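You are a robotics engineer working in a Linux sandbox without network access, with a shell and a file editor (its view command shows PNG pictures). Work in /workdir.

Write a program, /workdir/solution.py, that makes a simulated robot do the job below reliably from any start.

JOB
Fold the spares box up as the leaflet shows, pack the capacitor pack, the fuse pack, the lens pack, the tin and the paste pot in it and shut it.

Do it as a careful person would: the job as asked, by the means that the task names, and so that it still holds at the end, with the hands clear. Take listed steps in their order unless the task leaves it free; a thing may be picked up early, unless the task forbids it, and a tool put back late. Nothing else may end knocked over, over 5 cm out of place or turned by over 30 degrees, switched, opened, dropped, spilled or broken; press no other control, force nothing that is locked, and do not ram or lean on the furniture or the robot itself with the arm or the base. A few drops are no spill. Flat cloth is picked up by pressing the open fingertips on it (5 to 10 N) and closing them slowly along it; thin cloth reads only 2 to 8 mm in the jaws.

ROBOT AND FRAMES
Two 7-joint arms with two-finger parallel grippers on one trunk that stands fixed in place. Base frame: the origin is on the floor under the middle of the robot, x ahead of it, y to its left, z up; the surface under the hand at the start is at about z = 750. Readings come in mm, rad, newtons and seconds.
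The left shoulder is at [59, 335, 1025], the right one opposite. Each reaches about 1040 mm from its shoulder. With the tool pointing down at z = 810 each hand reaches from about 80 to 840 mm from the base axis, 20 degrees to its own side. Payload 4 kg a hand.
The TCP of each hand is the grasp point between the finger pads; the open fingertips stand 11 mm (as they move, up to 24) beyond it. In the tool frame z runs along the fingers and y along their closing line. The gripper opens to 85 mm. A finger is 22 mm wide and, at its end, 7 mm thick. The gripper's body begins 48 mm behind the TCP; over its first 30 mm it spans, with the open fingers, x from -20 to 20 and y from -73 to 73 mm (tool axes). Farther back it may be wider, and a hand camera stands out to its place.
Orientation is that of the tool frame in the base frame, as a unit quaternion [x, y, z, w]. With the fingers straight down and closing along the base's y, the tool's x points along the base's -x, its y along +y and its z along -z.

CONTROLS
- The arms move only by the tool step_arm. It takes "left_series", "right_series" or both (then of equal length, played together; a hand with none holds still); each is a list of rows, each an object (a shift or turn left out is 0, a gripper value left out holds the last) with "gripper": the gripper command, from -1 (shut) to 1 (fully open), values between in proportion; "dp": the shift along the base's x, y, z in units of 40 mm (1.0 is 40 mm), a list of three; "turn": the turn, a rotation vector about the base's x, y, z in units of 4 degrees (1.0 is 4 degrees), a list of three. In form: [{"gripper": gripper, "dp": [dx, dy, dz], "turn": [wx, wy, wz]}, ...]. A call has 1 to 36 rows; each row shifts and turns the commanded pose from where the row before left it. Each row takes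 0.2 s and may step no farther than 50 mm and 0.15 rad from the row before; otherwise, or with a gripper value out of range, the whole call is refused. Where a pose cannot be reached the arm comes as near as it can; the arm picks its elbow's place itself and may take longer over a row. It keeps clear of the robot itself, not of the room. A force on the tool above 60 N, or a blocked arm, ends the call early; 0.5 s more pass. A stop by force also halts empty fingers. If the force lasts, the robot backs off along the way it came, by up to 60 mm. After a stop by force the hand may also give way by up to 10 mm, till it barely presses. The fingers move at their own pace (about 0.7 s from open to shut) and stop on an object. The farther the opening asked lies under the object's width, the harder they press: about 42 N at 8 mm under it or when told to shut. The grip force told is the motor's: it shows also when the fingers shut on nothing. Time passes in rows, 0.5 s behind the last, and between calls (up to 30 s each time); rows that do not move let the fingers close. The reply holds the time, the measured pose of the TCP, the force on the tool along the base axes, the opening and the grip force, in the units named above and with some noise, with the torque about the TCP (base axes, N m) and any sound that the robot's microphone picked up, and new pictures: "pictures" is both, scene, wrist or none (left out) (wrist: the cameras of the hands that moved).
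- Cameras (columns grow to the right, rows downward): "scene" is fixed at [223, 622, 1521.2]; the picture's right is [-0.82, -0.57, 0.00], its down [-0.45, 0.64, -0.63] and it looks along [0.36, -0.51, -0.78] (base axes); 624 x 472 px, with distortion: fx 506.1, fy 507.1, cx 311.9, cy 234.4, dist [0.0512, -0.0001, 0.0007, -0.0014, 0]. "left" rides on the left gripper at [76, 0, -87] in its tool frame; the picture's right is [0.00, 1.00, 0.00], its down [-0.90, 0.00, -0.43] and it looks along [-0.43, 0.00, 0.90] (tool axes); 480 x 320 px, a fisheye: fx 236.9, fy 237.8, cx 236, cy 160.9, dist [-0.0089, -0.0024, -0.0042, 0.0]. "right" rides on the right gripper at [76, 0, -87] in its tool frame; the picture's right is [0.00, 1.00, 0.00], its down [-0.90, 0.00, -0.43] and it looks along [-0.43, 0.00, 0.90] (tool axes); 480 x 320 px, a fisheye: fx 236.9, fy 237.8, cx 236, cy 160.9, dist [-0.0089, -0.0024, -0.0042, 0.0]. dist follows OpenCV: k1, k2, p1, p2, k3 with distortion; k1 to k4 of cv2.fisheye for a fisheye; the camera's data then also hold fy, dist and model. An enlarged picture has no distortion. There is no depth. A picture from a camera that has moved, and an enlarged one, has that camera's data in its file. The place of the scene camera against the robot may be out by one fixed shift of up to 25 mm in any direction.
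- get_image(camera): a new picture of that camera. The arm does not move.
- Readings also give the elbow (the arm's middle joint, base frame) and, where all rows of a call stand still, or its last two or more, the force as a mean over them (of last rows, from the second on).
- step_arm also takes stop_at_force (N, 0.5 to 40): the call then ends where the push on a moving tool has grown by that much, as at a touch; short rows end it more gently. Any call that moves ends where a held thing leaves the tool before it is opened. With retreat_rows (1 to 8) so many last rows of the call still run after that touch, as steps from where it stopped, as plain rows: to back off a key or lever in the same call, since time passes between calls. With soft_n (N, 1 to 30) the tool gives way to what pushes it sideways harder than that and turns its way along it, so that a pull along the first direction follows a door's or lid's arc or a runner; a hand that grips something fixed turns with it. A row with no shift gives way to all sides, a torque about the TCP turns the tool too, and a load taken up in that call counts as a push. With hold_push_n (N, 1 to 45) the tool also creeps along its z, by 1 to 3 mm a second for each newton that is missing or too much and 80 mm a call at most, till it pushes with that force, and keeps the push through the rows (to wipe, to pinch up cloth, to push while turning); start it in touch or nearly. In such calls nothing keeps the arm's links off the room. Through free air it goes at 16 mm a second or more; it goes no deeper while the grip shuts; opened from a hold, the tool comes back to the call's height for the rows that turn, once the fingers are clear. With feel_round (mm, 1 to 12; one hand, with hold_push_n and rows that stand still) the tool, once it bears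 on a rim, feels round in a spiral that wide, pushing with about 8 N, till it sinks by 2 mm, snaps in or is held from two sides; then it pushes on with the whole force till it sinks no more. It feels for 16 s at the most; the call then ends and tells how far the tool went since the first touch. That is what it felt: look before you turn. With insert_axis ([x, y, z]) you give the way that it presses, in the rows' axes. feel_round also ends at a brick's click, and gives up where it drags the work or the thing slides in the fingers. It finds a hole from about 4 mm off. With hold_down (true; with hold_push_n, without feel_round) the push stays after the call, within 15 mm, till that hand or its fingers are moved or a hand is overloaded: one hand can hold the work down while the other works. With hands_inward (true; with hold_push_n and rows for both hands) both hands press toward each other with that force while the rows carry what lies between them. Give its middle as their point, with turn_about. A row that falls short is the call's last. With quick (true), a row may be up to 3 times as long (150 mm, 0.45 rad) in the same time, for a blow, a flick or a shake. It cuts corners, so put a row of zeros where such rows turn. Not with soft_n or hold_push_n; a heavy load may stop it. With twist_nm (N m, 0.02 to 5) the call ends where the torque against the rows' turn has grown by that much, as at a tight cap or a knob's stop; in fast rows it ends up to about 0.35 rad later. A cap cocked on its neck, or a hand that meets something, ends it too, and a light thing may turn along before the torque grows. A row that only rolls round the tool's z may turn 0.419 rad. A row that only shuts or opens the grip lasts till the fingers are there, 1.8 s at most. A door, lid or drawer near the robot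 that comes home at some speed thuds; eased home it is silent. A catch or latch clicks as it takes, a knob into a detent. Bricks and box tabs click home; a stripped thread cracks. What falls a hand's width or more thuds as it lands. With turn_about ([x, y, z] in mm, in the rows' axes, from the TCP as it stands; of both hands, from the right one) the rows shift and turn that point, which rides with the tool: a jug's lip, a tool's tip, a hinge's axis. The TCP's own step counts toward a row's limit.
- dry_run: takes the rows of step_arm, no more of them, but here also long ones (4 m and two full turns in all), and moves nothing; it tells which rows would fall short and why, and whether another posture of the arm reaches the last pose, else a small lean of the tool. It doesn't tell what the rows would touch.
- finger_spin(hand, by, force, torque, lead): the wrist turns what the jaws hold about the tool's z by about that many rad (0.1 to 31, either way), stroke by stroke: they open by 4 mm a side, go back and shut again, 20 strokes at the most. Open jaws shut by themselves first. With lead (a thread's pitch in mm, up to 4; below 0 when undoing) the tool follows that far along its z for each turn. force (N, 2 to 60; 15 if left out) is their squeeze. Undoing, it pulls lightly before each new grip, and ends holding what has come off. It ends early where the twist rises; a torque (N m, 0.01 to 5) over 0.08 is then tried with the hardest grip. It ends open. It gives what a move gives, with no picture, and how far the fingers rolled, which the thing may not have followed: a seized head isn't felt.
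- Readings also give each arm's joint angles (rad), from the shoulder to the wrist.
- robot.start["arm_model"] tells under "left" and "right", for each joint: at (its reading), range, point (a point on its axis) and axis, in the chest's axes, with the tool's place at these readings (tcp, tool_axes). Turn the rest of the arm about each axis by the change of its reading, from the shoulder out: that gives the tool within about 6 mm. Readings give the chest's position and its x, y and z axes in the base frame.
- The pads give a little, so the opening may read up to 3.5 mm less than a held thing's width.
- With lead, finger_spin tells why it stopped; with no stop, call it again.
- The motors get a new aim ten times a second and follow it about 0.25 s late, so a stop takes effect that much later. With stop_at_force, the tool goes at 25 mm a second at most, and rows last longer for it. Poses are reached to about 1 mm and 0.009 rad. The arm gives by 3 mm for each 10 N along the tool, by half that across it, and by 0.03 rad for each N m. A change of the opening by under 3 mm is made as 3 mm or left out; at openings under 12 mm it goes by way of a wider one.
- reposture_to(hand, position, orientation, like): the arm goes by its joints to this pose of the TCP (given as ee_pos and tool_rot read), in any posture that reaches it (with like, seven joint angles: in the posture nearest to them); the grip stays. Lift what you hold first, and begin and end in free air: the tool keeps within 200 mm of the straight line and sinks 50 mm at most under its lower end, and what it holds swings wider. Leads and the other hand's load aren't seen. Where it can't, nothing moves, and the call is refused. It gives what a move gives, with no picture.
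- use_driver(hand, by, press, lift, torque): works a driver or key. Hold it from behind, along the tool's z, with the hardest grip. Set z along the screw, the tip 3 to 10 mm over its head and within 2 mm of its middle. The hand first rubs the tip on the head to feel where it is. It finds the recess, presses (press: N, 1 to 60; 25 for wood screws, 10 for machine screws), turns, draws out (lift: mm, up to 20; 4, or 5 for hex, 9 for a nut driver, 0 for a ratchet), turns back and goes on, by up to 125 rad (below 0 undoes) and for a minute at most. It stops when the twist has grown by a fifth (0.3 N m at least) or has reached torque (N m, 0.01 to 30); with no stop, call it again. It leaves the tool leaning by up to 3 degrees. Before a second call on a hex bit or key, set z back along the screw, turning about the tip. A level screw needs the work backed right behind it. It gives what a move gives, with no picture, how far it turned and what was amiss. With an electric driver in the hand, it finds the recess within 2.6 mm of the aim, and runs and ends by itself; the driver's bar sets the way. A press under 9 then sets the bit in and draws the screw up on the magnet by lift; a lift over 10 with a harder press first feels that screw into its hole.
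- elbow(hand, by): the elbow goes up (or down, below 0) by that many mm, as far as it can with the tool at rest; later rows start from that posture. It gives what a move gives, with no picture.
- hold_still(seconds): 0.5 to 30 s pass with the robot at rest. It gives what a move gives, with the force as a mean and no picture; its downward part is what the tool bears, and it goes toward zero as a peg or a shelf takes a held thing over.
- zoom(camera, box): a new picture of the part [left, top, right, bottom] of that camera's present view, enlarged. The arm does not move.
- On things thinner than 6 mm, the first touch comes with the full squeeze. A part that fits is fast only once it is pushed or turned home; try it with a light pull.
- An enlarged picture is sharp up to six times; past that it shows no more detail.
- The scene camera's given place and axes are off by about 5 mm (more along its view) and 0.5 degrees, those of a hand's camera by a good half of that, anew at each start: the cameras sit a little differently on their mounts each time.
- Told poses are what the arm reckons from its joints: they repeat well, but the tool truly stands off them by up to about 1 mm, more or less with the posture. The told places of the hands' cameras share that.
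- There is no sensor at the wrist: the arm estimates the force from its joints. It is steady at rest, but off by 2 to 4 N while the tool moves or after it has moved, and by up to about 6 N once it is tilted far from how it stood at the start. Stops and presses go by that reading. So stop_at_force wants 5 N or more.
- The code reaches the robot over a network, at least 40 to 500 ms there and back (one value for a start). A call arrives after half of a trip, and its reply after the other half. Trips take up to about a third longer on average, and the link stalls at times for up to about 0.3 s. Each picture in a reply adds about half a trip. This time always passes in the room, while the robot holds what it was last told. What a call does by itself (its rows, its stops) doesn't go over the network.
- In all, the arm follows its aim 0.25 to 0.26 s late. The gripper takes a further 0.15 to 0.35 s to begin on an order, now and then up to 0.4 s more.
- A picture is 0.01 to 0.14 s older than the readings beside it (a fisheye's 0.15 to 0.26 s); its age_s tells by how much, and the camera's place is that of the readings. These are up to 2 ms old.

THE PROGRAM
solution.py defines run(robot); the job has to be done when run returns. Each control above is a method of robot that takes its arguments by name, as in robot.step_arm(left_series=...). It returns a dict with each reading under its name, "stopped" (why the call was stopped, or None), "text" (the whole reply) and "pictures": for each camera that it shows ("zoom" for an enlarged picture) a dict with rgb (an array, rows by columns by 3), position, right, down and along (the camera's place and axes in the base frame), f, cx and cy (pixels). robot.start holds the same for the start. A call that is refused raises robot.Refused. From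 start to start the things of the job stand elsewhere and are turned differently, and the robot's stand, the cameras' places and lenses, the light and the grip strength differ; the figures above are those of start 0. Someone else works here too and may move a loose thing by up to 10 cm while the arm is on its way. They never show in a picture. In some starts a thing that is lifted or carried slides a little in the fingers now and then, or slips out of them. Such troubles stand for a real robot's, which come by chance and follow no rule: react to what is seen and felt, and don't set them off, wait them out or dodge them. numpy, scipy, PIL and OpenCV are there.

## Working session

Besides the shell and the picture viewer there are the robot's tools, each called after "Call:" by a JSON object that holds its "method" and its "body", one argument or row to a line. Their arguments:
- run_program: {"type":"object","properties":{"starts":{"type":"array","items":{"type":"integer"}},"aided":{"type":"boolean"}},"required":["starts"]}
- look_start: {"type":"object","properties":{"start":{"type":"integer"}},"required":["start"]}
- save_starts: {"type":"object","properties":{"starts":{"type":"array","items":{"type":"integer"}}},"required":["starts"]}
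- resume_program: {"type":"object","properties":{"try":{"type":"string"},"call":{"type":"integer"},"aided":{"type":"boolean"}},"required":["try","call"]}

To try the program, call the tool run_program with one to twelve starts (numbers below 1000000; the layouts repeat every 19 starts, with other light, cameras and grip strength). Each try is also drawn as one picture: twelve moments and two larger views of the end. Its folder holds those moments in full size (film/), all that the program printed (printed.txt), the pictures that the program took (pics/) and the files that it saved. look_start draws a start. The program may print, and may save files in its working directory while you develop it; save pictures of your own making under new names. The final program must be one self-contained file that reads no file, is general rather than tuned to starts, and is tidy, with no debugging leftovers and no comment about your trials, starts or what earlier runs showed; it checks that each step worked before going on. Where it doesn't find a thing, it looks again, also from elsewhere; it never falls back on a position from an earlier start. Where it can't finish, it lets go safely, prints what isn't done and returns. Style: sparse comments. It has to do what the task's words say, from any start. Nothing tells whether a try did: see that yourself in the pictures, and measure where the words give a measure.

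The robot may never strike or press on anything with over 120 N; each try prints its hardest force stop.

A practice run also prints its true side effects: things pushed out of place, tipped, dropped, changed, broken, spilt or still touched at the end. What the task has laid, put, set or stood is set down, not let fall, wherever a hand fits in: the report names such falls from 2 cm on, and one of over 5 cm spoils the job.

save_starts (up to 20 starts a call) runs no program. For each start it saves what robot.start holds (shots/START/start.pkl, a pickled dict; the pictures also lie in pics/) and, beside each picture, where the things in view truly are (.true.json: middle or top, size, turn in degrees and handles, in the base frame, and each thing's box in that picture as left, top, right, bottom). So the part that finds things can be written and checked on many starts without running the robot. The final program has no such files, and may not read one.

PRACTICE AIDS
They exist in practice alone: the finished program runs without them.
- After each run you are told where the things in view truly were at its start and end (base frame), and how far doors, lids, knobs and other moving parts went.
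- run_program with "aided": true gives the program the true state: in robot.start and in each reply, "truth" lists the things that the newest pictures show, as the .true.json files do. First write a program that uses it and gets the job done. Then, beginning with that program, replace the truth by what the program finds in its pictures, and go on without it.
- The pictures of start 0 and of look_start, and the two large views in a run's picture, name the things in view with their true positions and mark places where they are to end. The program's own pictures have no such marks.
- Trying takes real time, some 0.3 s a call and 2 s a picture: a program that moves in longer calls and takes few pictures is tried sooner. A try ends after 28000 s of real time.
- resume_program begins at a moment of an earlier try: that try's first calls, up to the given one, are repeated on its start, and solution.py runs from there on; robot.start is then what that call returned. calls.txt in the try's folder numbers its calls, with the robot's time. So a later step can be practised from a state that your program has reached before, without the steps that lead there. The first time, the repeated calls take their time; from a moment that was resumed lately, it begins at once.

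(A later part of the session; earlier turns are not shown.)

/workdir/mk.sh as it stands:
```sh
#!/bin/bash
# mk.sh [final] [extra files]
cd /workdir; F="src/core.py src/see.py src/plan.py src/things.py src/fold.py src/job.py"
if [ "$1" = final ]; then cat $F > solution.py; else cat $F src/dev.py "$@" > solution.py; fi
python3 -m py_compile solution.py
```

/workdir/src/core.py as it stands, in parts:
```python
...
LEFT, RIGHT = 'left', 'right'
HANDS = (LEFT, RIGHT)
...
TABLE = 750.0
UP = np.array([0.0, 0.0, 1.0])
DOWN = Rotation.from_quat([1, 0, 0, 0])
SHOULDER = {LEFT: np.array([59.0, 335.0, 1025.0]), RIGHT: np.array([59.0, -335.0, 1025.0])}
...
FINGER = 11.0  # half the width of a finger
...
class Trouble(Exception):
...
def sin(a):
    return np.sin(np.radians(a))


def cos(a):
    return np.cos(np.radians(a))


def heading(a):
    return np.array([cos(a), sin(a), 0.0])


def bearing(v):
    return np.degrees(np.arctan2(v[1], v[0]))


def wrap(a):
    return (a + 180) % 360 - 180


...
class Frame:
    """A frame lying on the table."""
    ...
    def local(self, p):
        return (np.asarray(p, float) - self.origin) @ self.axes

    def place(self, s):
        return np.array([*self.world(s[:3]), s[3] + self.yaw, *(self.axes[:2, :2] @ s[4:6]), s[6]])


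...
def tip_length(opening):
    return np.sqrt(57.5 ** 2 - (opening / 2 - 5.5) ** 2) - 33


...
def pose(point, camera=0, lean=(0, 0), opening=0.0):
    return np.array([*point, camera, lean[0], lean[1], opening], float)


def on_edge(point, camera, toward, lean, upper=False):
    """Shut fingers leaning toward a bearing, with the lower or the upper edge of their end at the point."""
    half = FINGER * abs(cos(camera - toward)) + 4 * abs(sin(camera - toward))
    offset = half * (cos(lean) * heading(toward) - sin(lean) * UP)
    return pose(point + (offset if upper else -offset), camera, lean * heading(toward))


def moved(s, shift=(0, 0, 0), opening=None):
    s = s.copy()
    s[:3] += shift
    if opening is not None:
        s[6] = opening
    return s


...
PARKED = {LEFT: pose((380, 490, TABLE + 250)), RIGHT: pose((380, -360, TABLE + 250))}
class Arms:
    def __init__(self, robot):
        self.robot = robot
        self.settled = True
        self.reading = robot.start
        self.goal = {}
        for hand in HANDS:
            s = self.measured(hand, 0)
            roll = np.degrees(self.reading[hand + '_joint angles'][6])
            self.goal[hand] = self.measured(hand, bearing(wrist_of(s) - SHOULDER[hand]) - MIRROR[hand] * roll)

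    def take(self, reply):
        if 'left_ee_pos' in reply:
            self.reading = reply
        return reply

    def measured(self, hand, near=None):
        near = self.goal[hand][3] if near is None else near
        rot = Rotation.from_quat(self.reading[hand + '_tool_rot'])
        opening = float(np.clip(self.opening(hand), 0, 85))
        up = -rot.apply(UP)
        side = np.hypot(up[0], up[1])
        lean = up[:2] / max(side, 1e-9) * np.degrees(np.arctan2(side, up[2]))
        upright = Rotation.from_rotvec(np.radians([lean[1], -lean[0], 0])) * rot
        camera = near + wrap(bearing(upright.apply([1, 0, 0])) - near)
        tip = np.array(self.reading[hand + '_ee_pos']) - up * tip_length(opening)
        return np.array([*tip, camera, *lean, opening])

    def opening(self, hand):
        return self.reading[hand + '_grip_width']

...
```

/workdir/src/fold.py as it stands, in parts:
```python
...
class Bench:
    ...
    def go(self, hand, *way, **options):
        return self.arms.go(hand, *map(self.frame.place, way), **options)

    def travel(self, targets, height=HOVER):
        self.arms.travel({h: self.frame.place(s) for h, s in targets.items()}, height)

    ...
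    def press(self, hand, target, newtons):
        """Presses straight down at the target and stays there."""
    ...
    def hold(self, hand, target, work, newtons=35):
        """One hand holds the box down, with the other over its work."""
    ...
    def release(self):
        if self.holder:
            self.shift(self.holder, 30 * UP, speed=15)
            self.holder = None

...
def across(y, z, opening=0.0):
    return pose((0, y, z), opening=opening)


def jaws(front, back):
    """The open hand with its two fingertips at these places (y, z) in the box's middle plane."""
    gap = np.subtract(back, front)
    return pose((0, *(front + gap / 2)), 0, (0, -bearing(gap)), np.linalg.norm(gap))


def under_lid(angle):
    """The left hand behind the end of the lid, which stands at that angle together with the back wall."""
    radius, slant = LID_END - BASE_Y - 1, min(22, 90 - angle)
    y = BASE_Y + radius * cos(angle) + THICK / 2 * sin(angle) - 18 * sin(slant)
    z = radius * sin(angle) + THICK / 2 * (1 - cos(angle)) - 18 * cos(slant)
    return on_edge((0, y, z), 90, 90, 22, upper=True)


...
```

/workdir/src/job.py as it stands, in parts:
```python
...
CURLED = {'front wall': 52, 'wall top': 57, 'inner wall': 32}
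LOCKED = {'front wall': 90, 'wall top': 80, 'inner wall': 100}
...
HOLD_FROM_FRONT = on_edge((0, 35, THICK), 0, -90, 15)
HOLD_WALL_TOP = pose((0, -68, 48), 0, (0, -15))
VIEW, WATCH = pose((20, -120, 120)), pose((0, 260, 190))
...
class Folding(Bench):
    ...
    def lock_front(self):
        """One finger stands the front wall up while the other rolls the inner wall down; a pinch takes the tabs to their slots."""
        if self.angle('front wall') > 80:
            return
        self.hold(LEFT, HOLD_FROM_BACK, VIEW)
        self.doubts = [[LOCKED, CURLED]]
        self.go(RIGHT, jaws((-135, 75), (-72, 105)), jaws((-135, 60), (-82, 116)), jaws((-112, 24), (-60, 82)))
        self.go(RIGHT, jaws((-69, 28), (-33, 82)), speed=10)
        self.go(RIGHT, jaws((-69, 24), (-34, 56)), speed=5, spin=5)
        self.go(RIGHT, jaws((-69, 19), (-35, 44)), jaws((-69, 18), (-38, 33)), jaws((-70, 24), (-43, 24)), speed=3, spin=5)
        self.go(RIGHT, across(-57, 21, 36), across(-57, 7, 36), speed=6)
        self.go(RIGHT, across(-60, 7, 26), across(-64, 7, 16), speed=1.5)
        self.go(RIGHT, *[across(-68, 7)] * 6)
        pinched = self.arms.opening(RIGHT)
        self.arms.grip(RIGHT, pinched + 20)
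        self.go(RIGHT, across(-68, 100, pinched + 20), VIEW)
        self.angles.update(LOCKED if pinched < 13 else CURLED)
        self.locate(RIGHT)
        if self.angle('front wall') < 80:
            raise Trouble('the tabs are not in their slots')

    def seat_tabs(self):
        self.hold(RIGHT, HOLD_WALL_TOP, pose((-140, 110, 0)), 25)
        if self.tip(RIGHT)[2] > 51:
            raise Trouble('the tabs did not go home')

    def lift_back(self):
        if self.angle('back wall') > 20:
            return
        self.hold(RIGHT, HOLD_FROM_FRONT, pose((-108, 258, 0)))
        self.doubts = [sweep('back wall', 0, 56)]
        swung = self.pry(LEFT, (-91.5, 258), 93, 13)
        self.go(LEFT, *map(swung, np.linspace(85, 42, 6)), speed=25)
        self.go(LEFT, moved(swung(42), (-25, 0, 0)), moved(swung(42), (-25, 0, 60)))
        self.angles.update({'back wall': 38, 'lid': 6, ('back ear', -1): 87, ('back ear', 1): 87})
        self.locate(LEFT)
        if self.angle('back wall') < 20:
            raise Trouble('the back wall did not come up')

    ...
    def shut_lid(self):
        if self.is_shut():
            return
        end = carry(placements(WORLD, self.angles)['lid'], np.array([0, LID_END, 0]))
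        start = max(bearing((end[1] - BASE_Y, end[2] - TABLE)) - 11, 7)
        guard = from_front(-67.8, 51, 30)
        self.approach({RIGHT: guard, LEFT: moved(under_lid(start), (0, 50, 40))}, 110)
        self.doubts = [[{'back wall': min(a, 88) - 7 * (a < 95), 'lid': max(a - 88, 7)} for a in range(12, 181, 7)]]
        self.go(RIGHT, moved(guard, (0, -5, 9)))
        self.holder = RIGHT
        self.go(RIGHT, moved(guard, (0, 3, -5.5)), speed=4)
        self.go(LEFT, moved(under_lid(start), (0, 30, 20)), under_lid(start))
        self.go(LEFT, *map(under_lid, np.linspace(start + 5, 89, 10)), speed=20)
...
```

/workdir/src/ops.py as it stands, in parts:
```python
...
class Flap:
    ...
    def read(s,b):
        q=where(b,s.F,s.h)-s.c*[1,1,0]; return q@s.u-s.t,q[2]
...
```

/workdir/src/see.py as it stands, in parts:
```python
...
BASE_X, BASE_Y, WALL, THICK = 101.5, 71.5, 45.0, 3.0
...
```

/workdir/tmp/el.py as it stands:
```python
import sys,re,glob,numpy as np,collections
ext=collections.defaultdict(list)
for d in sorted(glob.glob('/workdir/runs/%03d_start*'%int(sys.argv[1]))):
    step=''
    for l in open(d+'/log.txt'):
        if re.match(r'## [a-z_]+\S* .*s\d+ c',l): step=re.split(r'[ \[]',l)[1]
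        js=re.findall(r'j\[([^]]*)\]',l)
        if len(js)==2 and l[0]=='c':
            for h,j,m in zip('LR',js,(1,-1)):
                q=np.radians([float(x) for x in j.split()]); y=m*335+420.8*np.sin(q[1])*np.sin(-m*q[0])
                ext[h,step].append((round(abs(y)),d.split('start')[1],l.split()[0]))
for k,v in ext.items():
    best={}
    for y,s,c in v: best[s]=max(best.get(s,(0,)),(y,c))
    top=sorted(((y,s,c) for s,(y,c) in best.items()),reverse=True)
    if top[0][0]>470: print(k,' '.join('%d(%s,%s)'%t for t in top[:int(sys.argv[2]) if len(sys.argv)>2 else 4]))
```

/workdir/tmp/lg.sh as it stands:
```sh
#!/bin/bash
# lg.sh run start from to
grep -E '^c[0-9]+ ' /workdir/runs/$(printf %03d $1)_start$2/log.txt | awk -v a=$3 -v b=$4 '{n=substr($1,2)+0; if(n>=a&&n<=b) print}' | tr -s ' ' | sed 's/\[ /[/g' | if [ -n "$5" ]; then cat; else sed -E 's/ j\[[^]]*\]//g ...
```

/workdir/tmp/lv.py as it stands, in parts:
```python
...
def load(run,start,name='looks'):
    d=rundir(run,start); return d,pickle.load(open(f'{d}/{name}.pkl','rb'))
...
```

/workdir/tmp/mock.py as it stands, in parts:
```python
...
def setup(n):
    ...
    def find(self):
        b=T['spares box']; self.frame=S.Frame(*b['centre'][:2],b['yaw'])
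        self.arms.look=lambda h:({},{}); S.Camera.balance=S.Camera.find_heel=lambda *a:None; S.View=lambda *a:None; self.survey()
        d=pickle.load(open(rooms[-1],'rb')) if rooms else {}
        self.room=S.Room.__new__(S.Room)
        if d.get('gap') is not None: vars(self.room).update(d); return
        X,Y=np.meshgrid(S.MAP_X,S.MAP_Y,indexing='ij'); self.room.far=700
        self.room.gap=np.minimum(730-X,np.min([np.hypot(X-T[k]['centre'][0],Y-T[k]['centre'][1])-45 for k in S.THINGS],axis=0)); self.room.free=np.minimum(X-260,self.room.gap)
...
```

```bash
cd /workdir && grep -c click runs/04[26]_start*/out.txt | tr '\n' ' '; echo; grep -h -B3 "click" runs/04[26]_start*/out.txt | grep -E "click|^[a-z]" | cut -c1-60 | awk '{print $1, $4,$5,$6}' | sort | uniq -c; tmp/lg.sh 46 4 146 149 j | cut -d'|' -f2; tmp/lg.sh 46 10 142 146 j | cut -d'|' -f2; ls runs/046_start4/film | head -20; python3 - <<'E'
import cv2,glob,numpy as np
ims=[cv2.resize(cv2.imread(sorted(glob.glob(f'/workdir/runs/046_start{s}/film/*'))[k]),(624,472)) for s,k in((4,7),(7,7),(10,3),(1,3))]
cv2.imwrite('/workdir/tmp/a.png',np.vstack([np.hstack(ims[:2]),np.hstack(ims[2:])]))
E
```

```text
runs/042_start0/out.txt:1 runs/042_start12/out.txt:1 runs/042_start16/out.txt:1 runs/042_start5/out.txt:1 runs/042_start9/out.txt:1 runs/046_start1/out.txt:1 runs/046_start10/out.txt:1 runs/046_start11/out.txt:1 runs/046_start13/out.txt:1 runs/046_start2/out.txt:1 runs/046_start3/out.txt:1 runs/046_start4/out.txt:0 runs/046_start6/out.txt:0 runs/046_start7/out.txt:0 runs/046_start8/out.txt:1 
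      1 note ['heard: click, click',
     11 note ['heard: click, click']
      1 seat_tabs t242 at [444.
      1 seat_tabs t261 at [472.
      1 seat_tabs t265 at [453.
      1 seat_tabs t270 at [474.
      1 seat_tabs t277 at [460.
      1 seat_tabs t282 at [458.
      1 seat_tabs t301 at [472.
      1 seat_tabs t304 at [439.
      1 seat_tabs t353 at [462.
 [19. -120. 120.5] w0.0 F[-0.4 -0.7 -0.2] j[47 34 19 90 -12 58 -48]
 [19. -120. 120.5] w0.0 F[-0.4 -0.7 -0.2] j[47 34 19 90 -12 58 -48]
 [-8.3 -98.5 86.6] w77.6 F[2.5 -0. -0.4] j[-17 49 -58 127 -45 -15 8]
 [-8.5 -98.8 130. ] w77.6 F[2.2 0.8 -0.7] j[-16 38 -54 126 -51 -4 7]
 [19.1 -119.4 119.7] w0.0 F[-0.5 -0.1 0.2] j[45 40 18 78 -13 63 -29]
 [19.1 -119.4 119.7] w0.0 F[-0.5 -0.1 0.2] j[45 40 18 78 -13 63 -29]
 [-0.8 -86.2 53. ] w78.1 F[1.4 0.3 0.2] j[-13 58 -43 109 -53 14 38]
 [-5.4 -52.9 54.9] w65.3 F[1.6 -1.7 0.7] j[-16 65 -51 109 -54 10 44]
 [-5.3 -53. 129.9] w64.6 F[1.2 2.1 1.8] j[-14 51 -46 108 -54 20 33]
00_0s.png
01_30s.png
02_49s.png
03_78s.png
04_104s.png
05_135s.png
06_162s.png
07_206s.png
08_245s.png
09_304s.png
10_360s.png
11_442s.png
```

View /workdir/tmp/a.png

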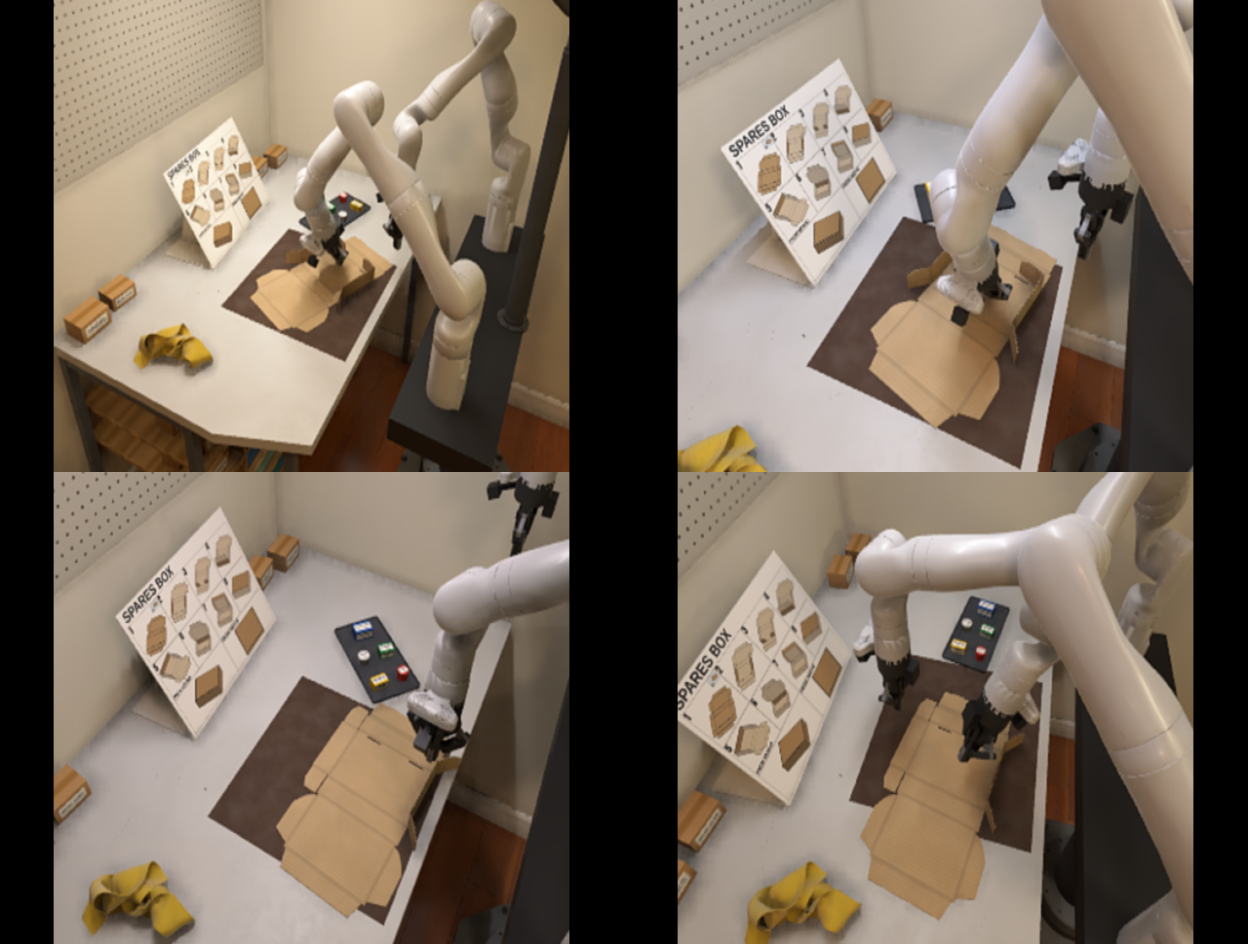

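```bash
cd /workdir && sed -i 's/>470/>365/' tmp/el.py && python3 tmp/el.py 46 5; python3 tmp/el.py 42 3 | grep "'R'"; python3 - <<'E'
import json,glob
for n in range(19):
    T={}
    for f in glob.glob(f'/workdir/shots/{n}/pics/*.true.json'):
        for t in json.load(open(f))['things']: T[t['name']]=t
    print(n,[round(T[k]['centre'][1]) if k in T else None for k in('yellow cloth','leaflet','black parts tray')],end='; ')
E
```

```text
('L', 'new') 449(6,c1) 421(8,c1) 359(13,c1) 343(11,c6) 330(10,c8)
('R', 'new') 433(6,c2) 428(11,c1) 423(10,c2) 397(7,c2) 389(4,c2)
('L', 'raise_side') 370(13,c40) 361(6,c18) 354(11,c17) 335(2,c74) 316(4,c79)
('L', 'slide_to_site') 484(4,c44) 366(13,c43) 340(8,c46) 339(10,c45) 338(11,c42)
('L', 'fold_ear') 380(6,c177) 359(10,c78) 352(7,c79) 348(8,c79) 341(3,c83)
('L', 'lock_front') 388(10,c159) 373(4,c162) 368(7,c159) 351(6,c159) 335(13,c152)
('R', 'lock_front') 523(2,c144) 522(1,c146) 477(3,c151) 440(10,c145) 437(7,c199)
('L', 'seat_tabs') 384(6,c169) 341(11,c165) 330(13,c153) 315(8,c165) 302(2,c154)
('L', 'lift_back') 440(6,c187) 408(13,c191) 399(8,c194) 395(11,c194) 360(2,c194)
('L', 'fold_tuck') 423(6,c231) 397(10,c323) 395(11,c227) 389(13,c262) 378(8,c226)
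('L', 'pack') 397(10,c424) 390(13,c286) 380(1,c311) 372(6,c294) 371(8,c366)
('R', 'pack') 370(1,c291) 369(11,c269) 356(6,c273) 341(2,c266) 340(13,c349)
('L', 'check_packing') 397(10,c429) 387(13,c369) 371(8,c371) 367(6,c375) 361(3,c376)
('L', 'shut_lid') 447(10,c436) 436(13,c376) 420(8,c377) 402(3,c382) 400(11,c377)
('R', 'new') 491(16,c1) 427(12,c1) 389(0,c2)
('R', 'lock_front') 499(16,c133) 483(9,c135) 407(5,c127)
('R', 'pack') 543(9,c323) 395(12,c356) 369(5,c253)
0 [None, None, None]; 1 [None, None, None]; 2 [None, -111, -263]; 3 [None, 142, None]; 4 [None, None, None]; 5 [None, None, -141]; 6 [None, None, -136]; 7 [None, None, -170]; 8 [None, None, -94]; 9 [None, None, -227]; 10 [None, None, None]; 11 [None, None, -150]; 12 [None, None, -180]; 13 [None, None, None]; 14 [None, None, -284]; 15 [None, None, -118]; 16 [None, None, -238]; 17 [None, None, None]; 18 [None, None, None]; 
```

```bash
cd /workdir && python3 - <<'E'
def rep(a,b):
    global s
    assert s.count(a)>=1,a
    s=s.replace(a,b)
p='src/core.py'; s=open(p).read()
old=s[s.index("        up = -rot.apply(UP)\n"):s.index("    def opening(self")]
rep(old,'''        return pose_of(self.reading[hand + '_ee_pos'] + rot.apply(UP * tip_length(opening)), rot, opening, near)

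''')
rep('''def on_edge(''','''def pose_of(point, rot, opening, near=0):
    up = -rot.apply(UP)
    lean = heading(bearing(up)) * np.degrees(np.arctan2(np.hypot(up[0], up[1]), up[2]))
    upright = Rotation.from_rotvec(np.radians([lean[1], -lean[0], 0])) * rot
    return pose(point, near + wrap(bearing(upright.apply([1, 0, 0])) - near), lean, opening)


def on_edge(''')
rep('''        self.reading = robot.start
''','''        self.reading = robot.start
        self.clicks = 0
''')
rep('''            self.reading = reply
''','''            self.reading = reply
            self.clicks += ''.join(re.findall(r'heard:.*', reply['text'])).count('click')
''')
open(p,'w').write(s)
p='src/fold.py'; s=open(p).read()
old=s[s.index("def jaws("):s.index("def under_lid")]
rep(old,'''def jaws(front, back, askew):
    """The open hand with its fingertips at these places (y, z), rolled about its closing line so that it leans askew of the front."""
    gap = np.subtract(back, front)
    lean = bearing(gap)
    roll = np.clip(bearing((cos(askew), sin(lean) * sin(askew))), -25, 25)
    middle = front + gap / 2 + FINGER * abs(sin(roll)) * heading(lean + 90)[:2]
    return pose_of((0, *middle), Rotation.from_euler('yx', [roll, lean], degrees=True) * DOWN, np.linalg.norm(gap))


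''')
open(p,'w').write(s)
p='src/job.py'; s=open(p).read()
old=s[s.index("        self.go(RIGHT, jaws((-135, 75)"):s.index("        self.go(RIGHT, across(-57, 21, 36)")]
rep(old,'''        # Leaning toward its own shoulder, the hand keeps the elbow from swinging out.
        fingers = partial(jaws, askew=bearing(self.frame.local(SHOULDER[RIGHT]) + [0, BASE_Y, 0]) + 90)
        self.go(RIGHT, fingers((-135, 75), (-72, 105)), fingers((-135, 62), (-78, 112)), fingers((-114, 30), (-58, 85)))
        self.go(RIGHT, fingers((-69, 32), (-28, 72)), speed=10)
        self.go(RIGHT, fingers((-69, 24), (-34, 56)), speed=5, spin=5)
        self.go(RIGHT, fingers((-69, 19), (-35, 44)), fingers((-69, 18), (-38, 33)), fingers((-70, 24), (-43, 24)), speed=3, spin=5)
''')
old=s[s.index("    def seat_tabs"):s.index("    def lift_back")]
rep(old,'''    def seat_tabs(self):
        """Presses on the inner rim of the front wall till both tabs have clicked home."""
        self.lock_front()
        self.hold(RIGHT, HOLD_WALL_TOP, pose((-140, 110, 0)), 25)
        self.doubts = [[LOCKED, CURLED]]
        for x in (-56, 56, 0):
            if self.arms.clicks < 2:
                self.release()
                self.press(RIGHT, moved(HOLD_WALL_TOP, (x, 2, 0)), 38)
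        if self.arms.clicks < 2:
            raise Trouble('the tabs did not click home')
        self.doubts = []

''')
rep("HOLD_WALL_TOP = pose((0, -68, 48), 0, (0, -15))","HOLD_WALL_TOP = pose((0, -64.5, 48.5), 0, (0, -12))")
open(p,'w').write(s)
E
cat > exp/l2.py <<'E'
def run(robot):
    A=Arms(robot); A.travel({h:moved(PARKED[h]) for h in HANDS},150)
    for site in ((490,75,-24),(495,105,-5),(470,80,-10),(440,155,-15),(452,154,-40)):
        F=Frame(*site); A.travel({RIGHT:F.place(VIEW)},150); out=[]
        f=partial(jaws, askew=bearing(F.local(SHOULDER[RIGHT]) + [0, BASE_Y, 0]) + 90)
        for way,sp in (([f((-135, 75), (-72, 105)), f((-135, 62), (-78, 112)), f((-114, 30), (-58, 85))],40),([f((-69, 32), (-28, 72))],10),([f((-69, 24), (-34, 56))],5),([f((-69, 19), (-35, 44)), f((-69, 18), (-38, 33)), f((-70, 24), (-43, 24))],3)):
            A.go(RIGHT,*map(F.place,way),speed=sp,spin=5 if sp<10 else 7.5)
            out.append('%s y%.0f e%.1f'%(np.degrees(A.reading['right_joint angles'])[2:6].round().astype(int),A.reading['right_elbow'][1],np.linalg.norm(A.measured(RIGHT)[:3]-A.goal[RIGHT][:3])))
        print(site,*out)
    print(robot.start['arm_model']['right'])
E
./mk.sh exp/l2.py; python3 tmp/mock.py 2>&1 | head -3
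```

```text
(no output)
```

Call:
{"method": "run_program", "body": {
  "starts": [1],
  "aided": true
}}

```text
start 1: the program ran to its end; ended at 76 s after 29 calls; force stops 0; side effects: none; picture: runs/047_start1/film.png
truly, at the start (base frame, mm): spares box middle [515.0, 3.0, 752.0], turned 12.0 degrees; capacitor pack middle [471.0, -404.0, 767.0], turned 168.0 degrees; spares box inside top [515.0, 5.0, 753.0], turned 12.0 degrees; fuse pack middle [528.0, -241.0, 764.0], turned 175.0 degrees; lens pack middle [454.0, -315.0, 765.0], turned 166.0 degrees; tin middle [520.0, -326.0, 764.0], turned 177.0 degrees; paste pot middle [460.0, -230.0, 766.0], turned 177.0 degrees; spares box left side middle [394.0, -23.0, 752.0], turned to 0.0 degrees (shut 90.0, open 0.0); spares box left back ear middle [374.0, 68.0, 752.0], turned to 0.0 degrees (shut 90.0, open 0.0); spares box left front ear middle [415.0, -118.0, 752.0], turned to -0.0 degrees (shut 90.0, open 0.0); spares box back wall middle [495.0, 95.0, 752.0], turned to -0.0 degrees (shut 90.0, open 0.0); spares box left lid wing middle [365.0, 161.0, 752.0], turned to 0.0 degrees (shut 90.0, open 0.0); spares box front wall middle [535.0, -89.0, 752.0], turned to -0.0 degrees (shut 90.0, open 0.0); spares box wall top middle [541.0, -114.0, 752.0], turned to -0.0 degrees (shut 90.0, open 0.0); spares box lid middle [477.0, 182.0, 752.0], turned to -0.0 degrees (shut 90.0, open 0.0); spares box inner wall middle [546.0, -139.0, 752.0], turned to 0.0 degrees (shut 90.0, open 0.0)
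truly, at the end (base frame, mm): spares box middle [515.0, 3.0, 752.0], turned 12.0 degrees; capacitor pack middle [471.0, -404.0, 767.0], turned 168.0 degrees; spares box inside top [515.0, 5.0, 753.0], turned 12.0 degrees; fuse pack middle [528.0, -241.0, 764.0], turned 175.0 degrees; lens pack middle [454.0, -315.0, 765.0], turned 166.0 degrees; tin middle [520.0, -326.0, 764.0], turned 177.0 degrees; paste pot middle [460.0, -230.0, 766.0], turned 177.0 degrees; spares box left back ear middle [374.0, 68.0, 752.0], turned to 0.0 degrees (shut 90.0, open 0.0); spares box left lid wing middle [365.0, 161.0, 752.0], turned to 0.0 degrees (shut 90.0, open 0.0); spares box back wall middle [495.0, 95.0, 752.0], turned to -0.0 degrees (shut 90.0, open 0.0); spares box lid middle [477.0, 182.0, 752.0], turned to -0.0 degrees (shut 90.0, open 0.0); spares box left side middle [394.0, -23.0, 752.0], turned to 0.0 degrees (shut 90.0, open 0.0); spares box lid flap middle [459.0, 265.0, 752.0], turned to -0.0 degrees (shut 90.0, open 0.0); spares box right lid wing middle [587.0, 209.0, 752.0], turned to 0.0 degrees (shut 90.0, open 0.0); spares box right back ear middle [617.0, 121.0, 752.0], turned to 0.0 degrees (shut 90.0, open 0.0); spares box left front ear middle [415.0, -118.0, 752.0], turned to -0.0 degrees (shut 90.0, open 0.0)
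truly, parts that move: spares box left side turns from 90 (shut) to 0 (open) degrees: 0 at the start, 0 to 0 on the way, 0 at the end; spares box left back ear turns from 90 (shut) to 0 (open) degrees: 0 at the start, 0 to 0 on the way, 0 at the end; spares box left front ear turns from 90 (shut) to 0 (open) degrees: -0 at the start, -0 to -0 on the way, -0 at the end; spares box back wall turns from 90 (shut) to 0 (open) degrees: -0 at the start, -0 to -0 on the way, -0 at the end; spares box left lid wing turns from 90 (shut) to 0 (open) degrees: 0 at the start, 0 to 0 on the way, 0 at the end; spares box front wall turns from 90 (shut) to 0 (open) degrees: -0 at the start, -0 to -0 on the way, -0 at the end; spares box wall top turns from 90 (shut) to 0 (open) degrees: -0 at the start, -0 to -0 on the way, -0 at the end; spares box lid turns from 90 (shut) to 0 (open) degrees: -0 at the start, -0 to -0 on the way, -0 at the end
(490, 75, -24) [-20 139 -10 -49] y-222 e1.3 [-20 134 -13 -45] y-205 e0.6 [-19 133 -14 -43] y-200 e0.4 [ 19  86 -19  50] y-90 e0.8
(495, 105, -5) [-40 131  -6 -40] y-332 e1.2 [-39 128 -10 -40] y-298 e0.3 [-37 127 -12 -39] y-288 e0.6 [ 32  78 -30  58] y-48 e0.2
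(470, 80, -10) [-30 140  -4 -52] y-279 e1.3 [-30 136 -10 -50] y-249 e1.4 [-29 136 -11 -49] y-244 e1.1 [ 26  87 -25  51] y-72 e1.3
(440, 155, -15) [-25 134 -14 -45] y-195 e1.1 [-25 129 -18 -42] y-176 e1.4 [-24 128 -19 -39] y-173 e1.6 [ 26  80 -24  55] y-40 e1.4
(452, 154, -40) [ -8 132  -7 -37] y-144 e1.7 [ -8 126  -7 -32] y-140 e1.3 [ -6 126  -6 -30] y-133 e1.1 [ 8 79 -8 53] y-70 e1.1
{'at': [0.49428, 0.32673, 1.03219, 1.49522, -0.281, 1.47637, -2.60019], 'range': [[-3.05433, 3.05433], [-2.19911, 2.19911], [-3.05433, 3.05433], [0.03491, 2.53073], [-3.05433, 3.05433], [-2.04204, 2.04204], [-3.05433, 3.05433]], 'point': [[60.0, -330.0, -128.4], [62.6, -334.7, 0.0], [125.0, -308.3, 199.2], [187.5, -270.9, 396.7], [368.4, -372.4, 375.7], [459.0, -426.5, 365.8], [459.4, -426.4, 198.4]], 'axis': [[0.0, 0.0, 1.0], [-0.4744, 0.8803, 0.0], [-0.2826, -0.1523, -0.9471], [0.4724, 0.8372, -0.2755], [-0.8538, 0.5123, 0.0927], [0.5145, 0.8575, 0.0006], [-0.0017, 0.0003, 1.0]], 'slides': [False, False, False, False, False, False, False], 'tcp': [459.6, -426.4, 56.3], 'tool_axes': [[-1.0, -0.001, -0.0017], [-0.001, 1.0, -0.0003], [0.0017, -0.0003, -1.0]]}
```

```bash
cd /workdir && python3 - <<'E'
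def rep(a,b):
    global s
    assert s.count(a)>=1,a
    s=s.replace(a,b)
p='src/fold.py'; s=open(p).read()
rep("roll = np.clip(bearing((cos(askew), sin(lean) * sin(askew))), -25, 25)","roll = np.clip(0.8 * sin(lean) * askew, -22, 22)")
open(p,'w').write(s)
p='src/job.py'; s=open(p).read()
rep('''        if self.arms.clicks < 2:
            raise Trouble''','''        if not self.arms.clicks:
            raise Trouble''')
rep("start = max(bearing((end[1] - BASE_Y, end[2] - TABLE)) - 11, 7)","start = np.clip(bearing((end[1] - BASE_Y, end[2] - TABLE)) - 11, 7, 80)")
open(p,'w').write(s)
p='tmp/mock.py'; s=open(p).read()
rep("        b=T['spares box'];","        self.arms.clicks=2; b=T['spares box'];")
open(p,'w').write(s)
E
./mk.sh && CL=12 python3 tmp/mock.py 1 2 4 7 10 13 2>&1 | grep -E "==|lock|seat|lift_front" | cut -c1-150; awk '/^pack\[.capac/,/^pack\[.fuse/' runs/046_start1/out.txt | grep -v "out of reach" | cut -c1-170
```

```text
== 1 t547 ['[470.  80.] -10']
== 2 t536 ['[470.  80.] -10']
== 4 t536 ['[490.  75.] -25']
== 7 t535 ['[475.  80.] -15']
== 10 t535 ['[495. 105.] -5']
== 13 t538 ['[440. 150.] -15']
   lift_front   EASE 5 right at 0 of 5 approach 848
pack['capacitor pack'] s16 c265 t497 at [475.  83.] -10
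   i0 c272 cap 0.39 5,29 | fus 0.49 1,-1 | len 0.86 1,-0 | tin 1.01 -0,0 | pas 0.87 1,-1
  ELBOW c277 right 80->68
   i1 c279 cap 0.00  | fus 0.31 65,349 | len 0.00  | tin 0.11  | pas 0.36 -10,24
   i2 c286 cap 0.70 1,-1 | fus 0.55 -1,0 | len 0.83 1,1 | tin 0.98 -0,-1 | pas 0.92 1,-0
   i3 c289 cap 0.83 1,0 | fus 0.39 1,-2 | len 0.73 0,-0 | tin 0.95 0,0 | pas 0.73 0,0
  note c293 t562: ['stopped in row 17 (right hand): the held thing left the tool; the commanded pose is now the measured one']
   #32 c298 lr q0.92 mv [-0.   0.9] -0.1 err [1.  1.2] 0.3  (0.3s)
  TROUBLE c298: the capacitor pack slipped out
  ELBOW c312 left 73->49
  ELBOW c313 right 113->47
   #33 c316 lrl q0.93 mv [-0.7 -1.7] -0.1 err [ 0.3 -0.4] 0.3  (1.6s)
pack['capacitor pack'] s16 c316 t599 at [475.  83.] -11
   i4 c323 cap 0.74 2,0 | fus 0.49 -0,-0 | len 0.85 0,0 | tin 1.02 0,1 | pas 0.88 0,-1
   i5 c326 cap 0.82 2,4 | fus 0.13  | len 0.00  | tin 0.16  | pas 0.04 
   #34 c333 lr q0.93 mv [0.7 1.7] 0.3 err [1.  1.2] 0.4  (0.2s)
   i6 c341 cap 0.69 -1,1 | fus 0.28  | len 0.00  | tin 0.04  | pas 0.08 
pack['fuse pack'] s17 c341 t649 at [476.  84.] -10
```

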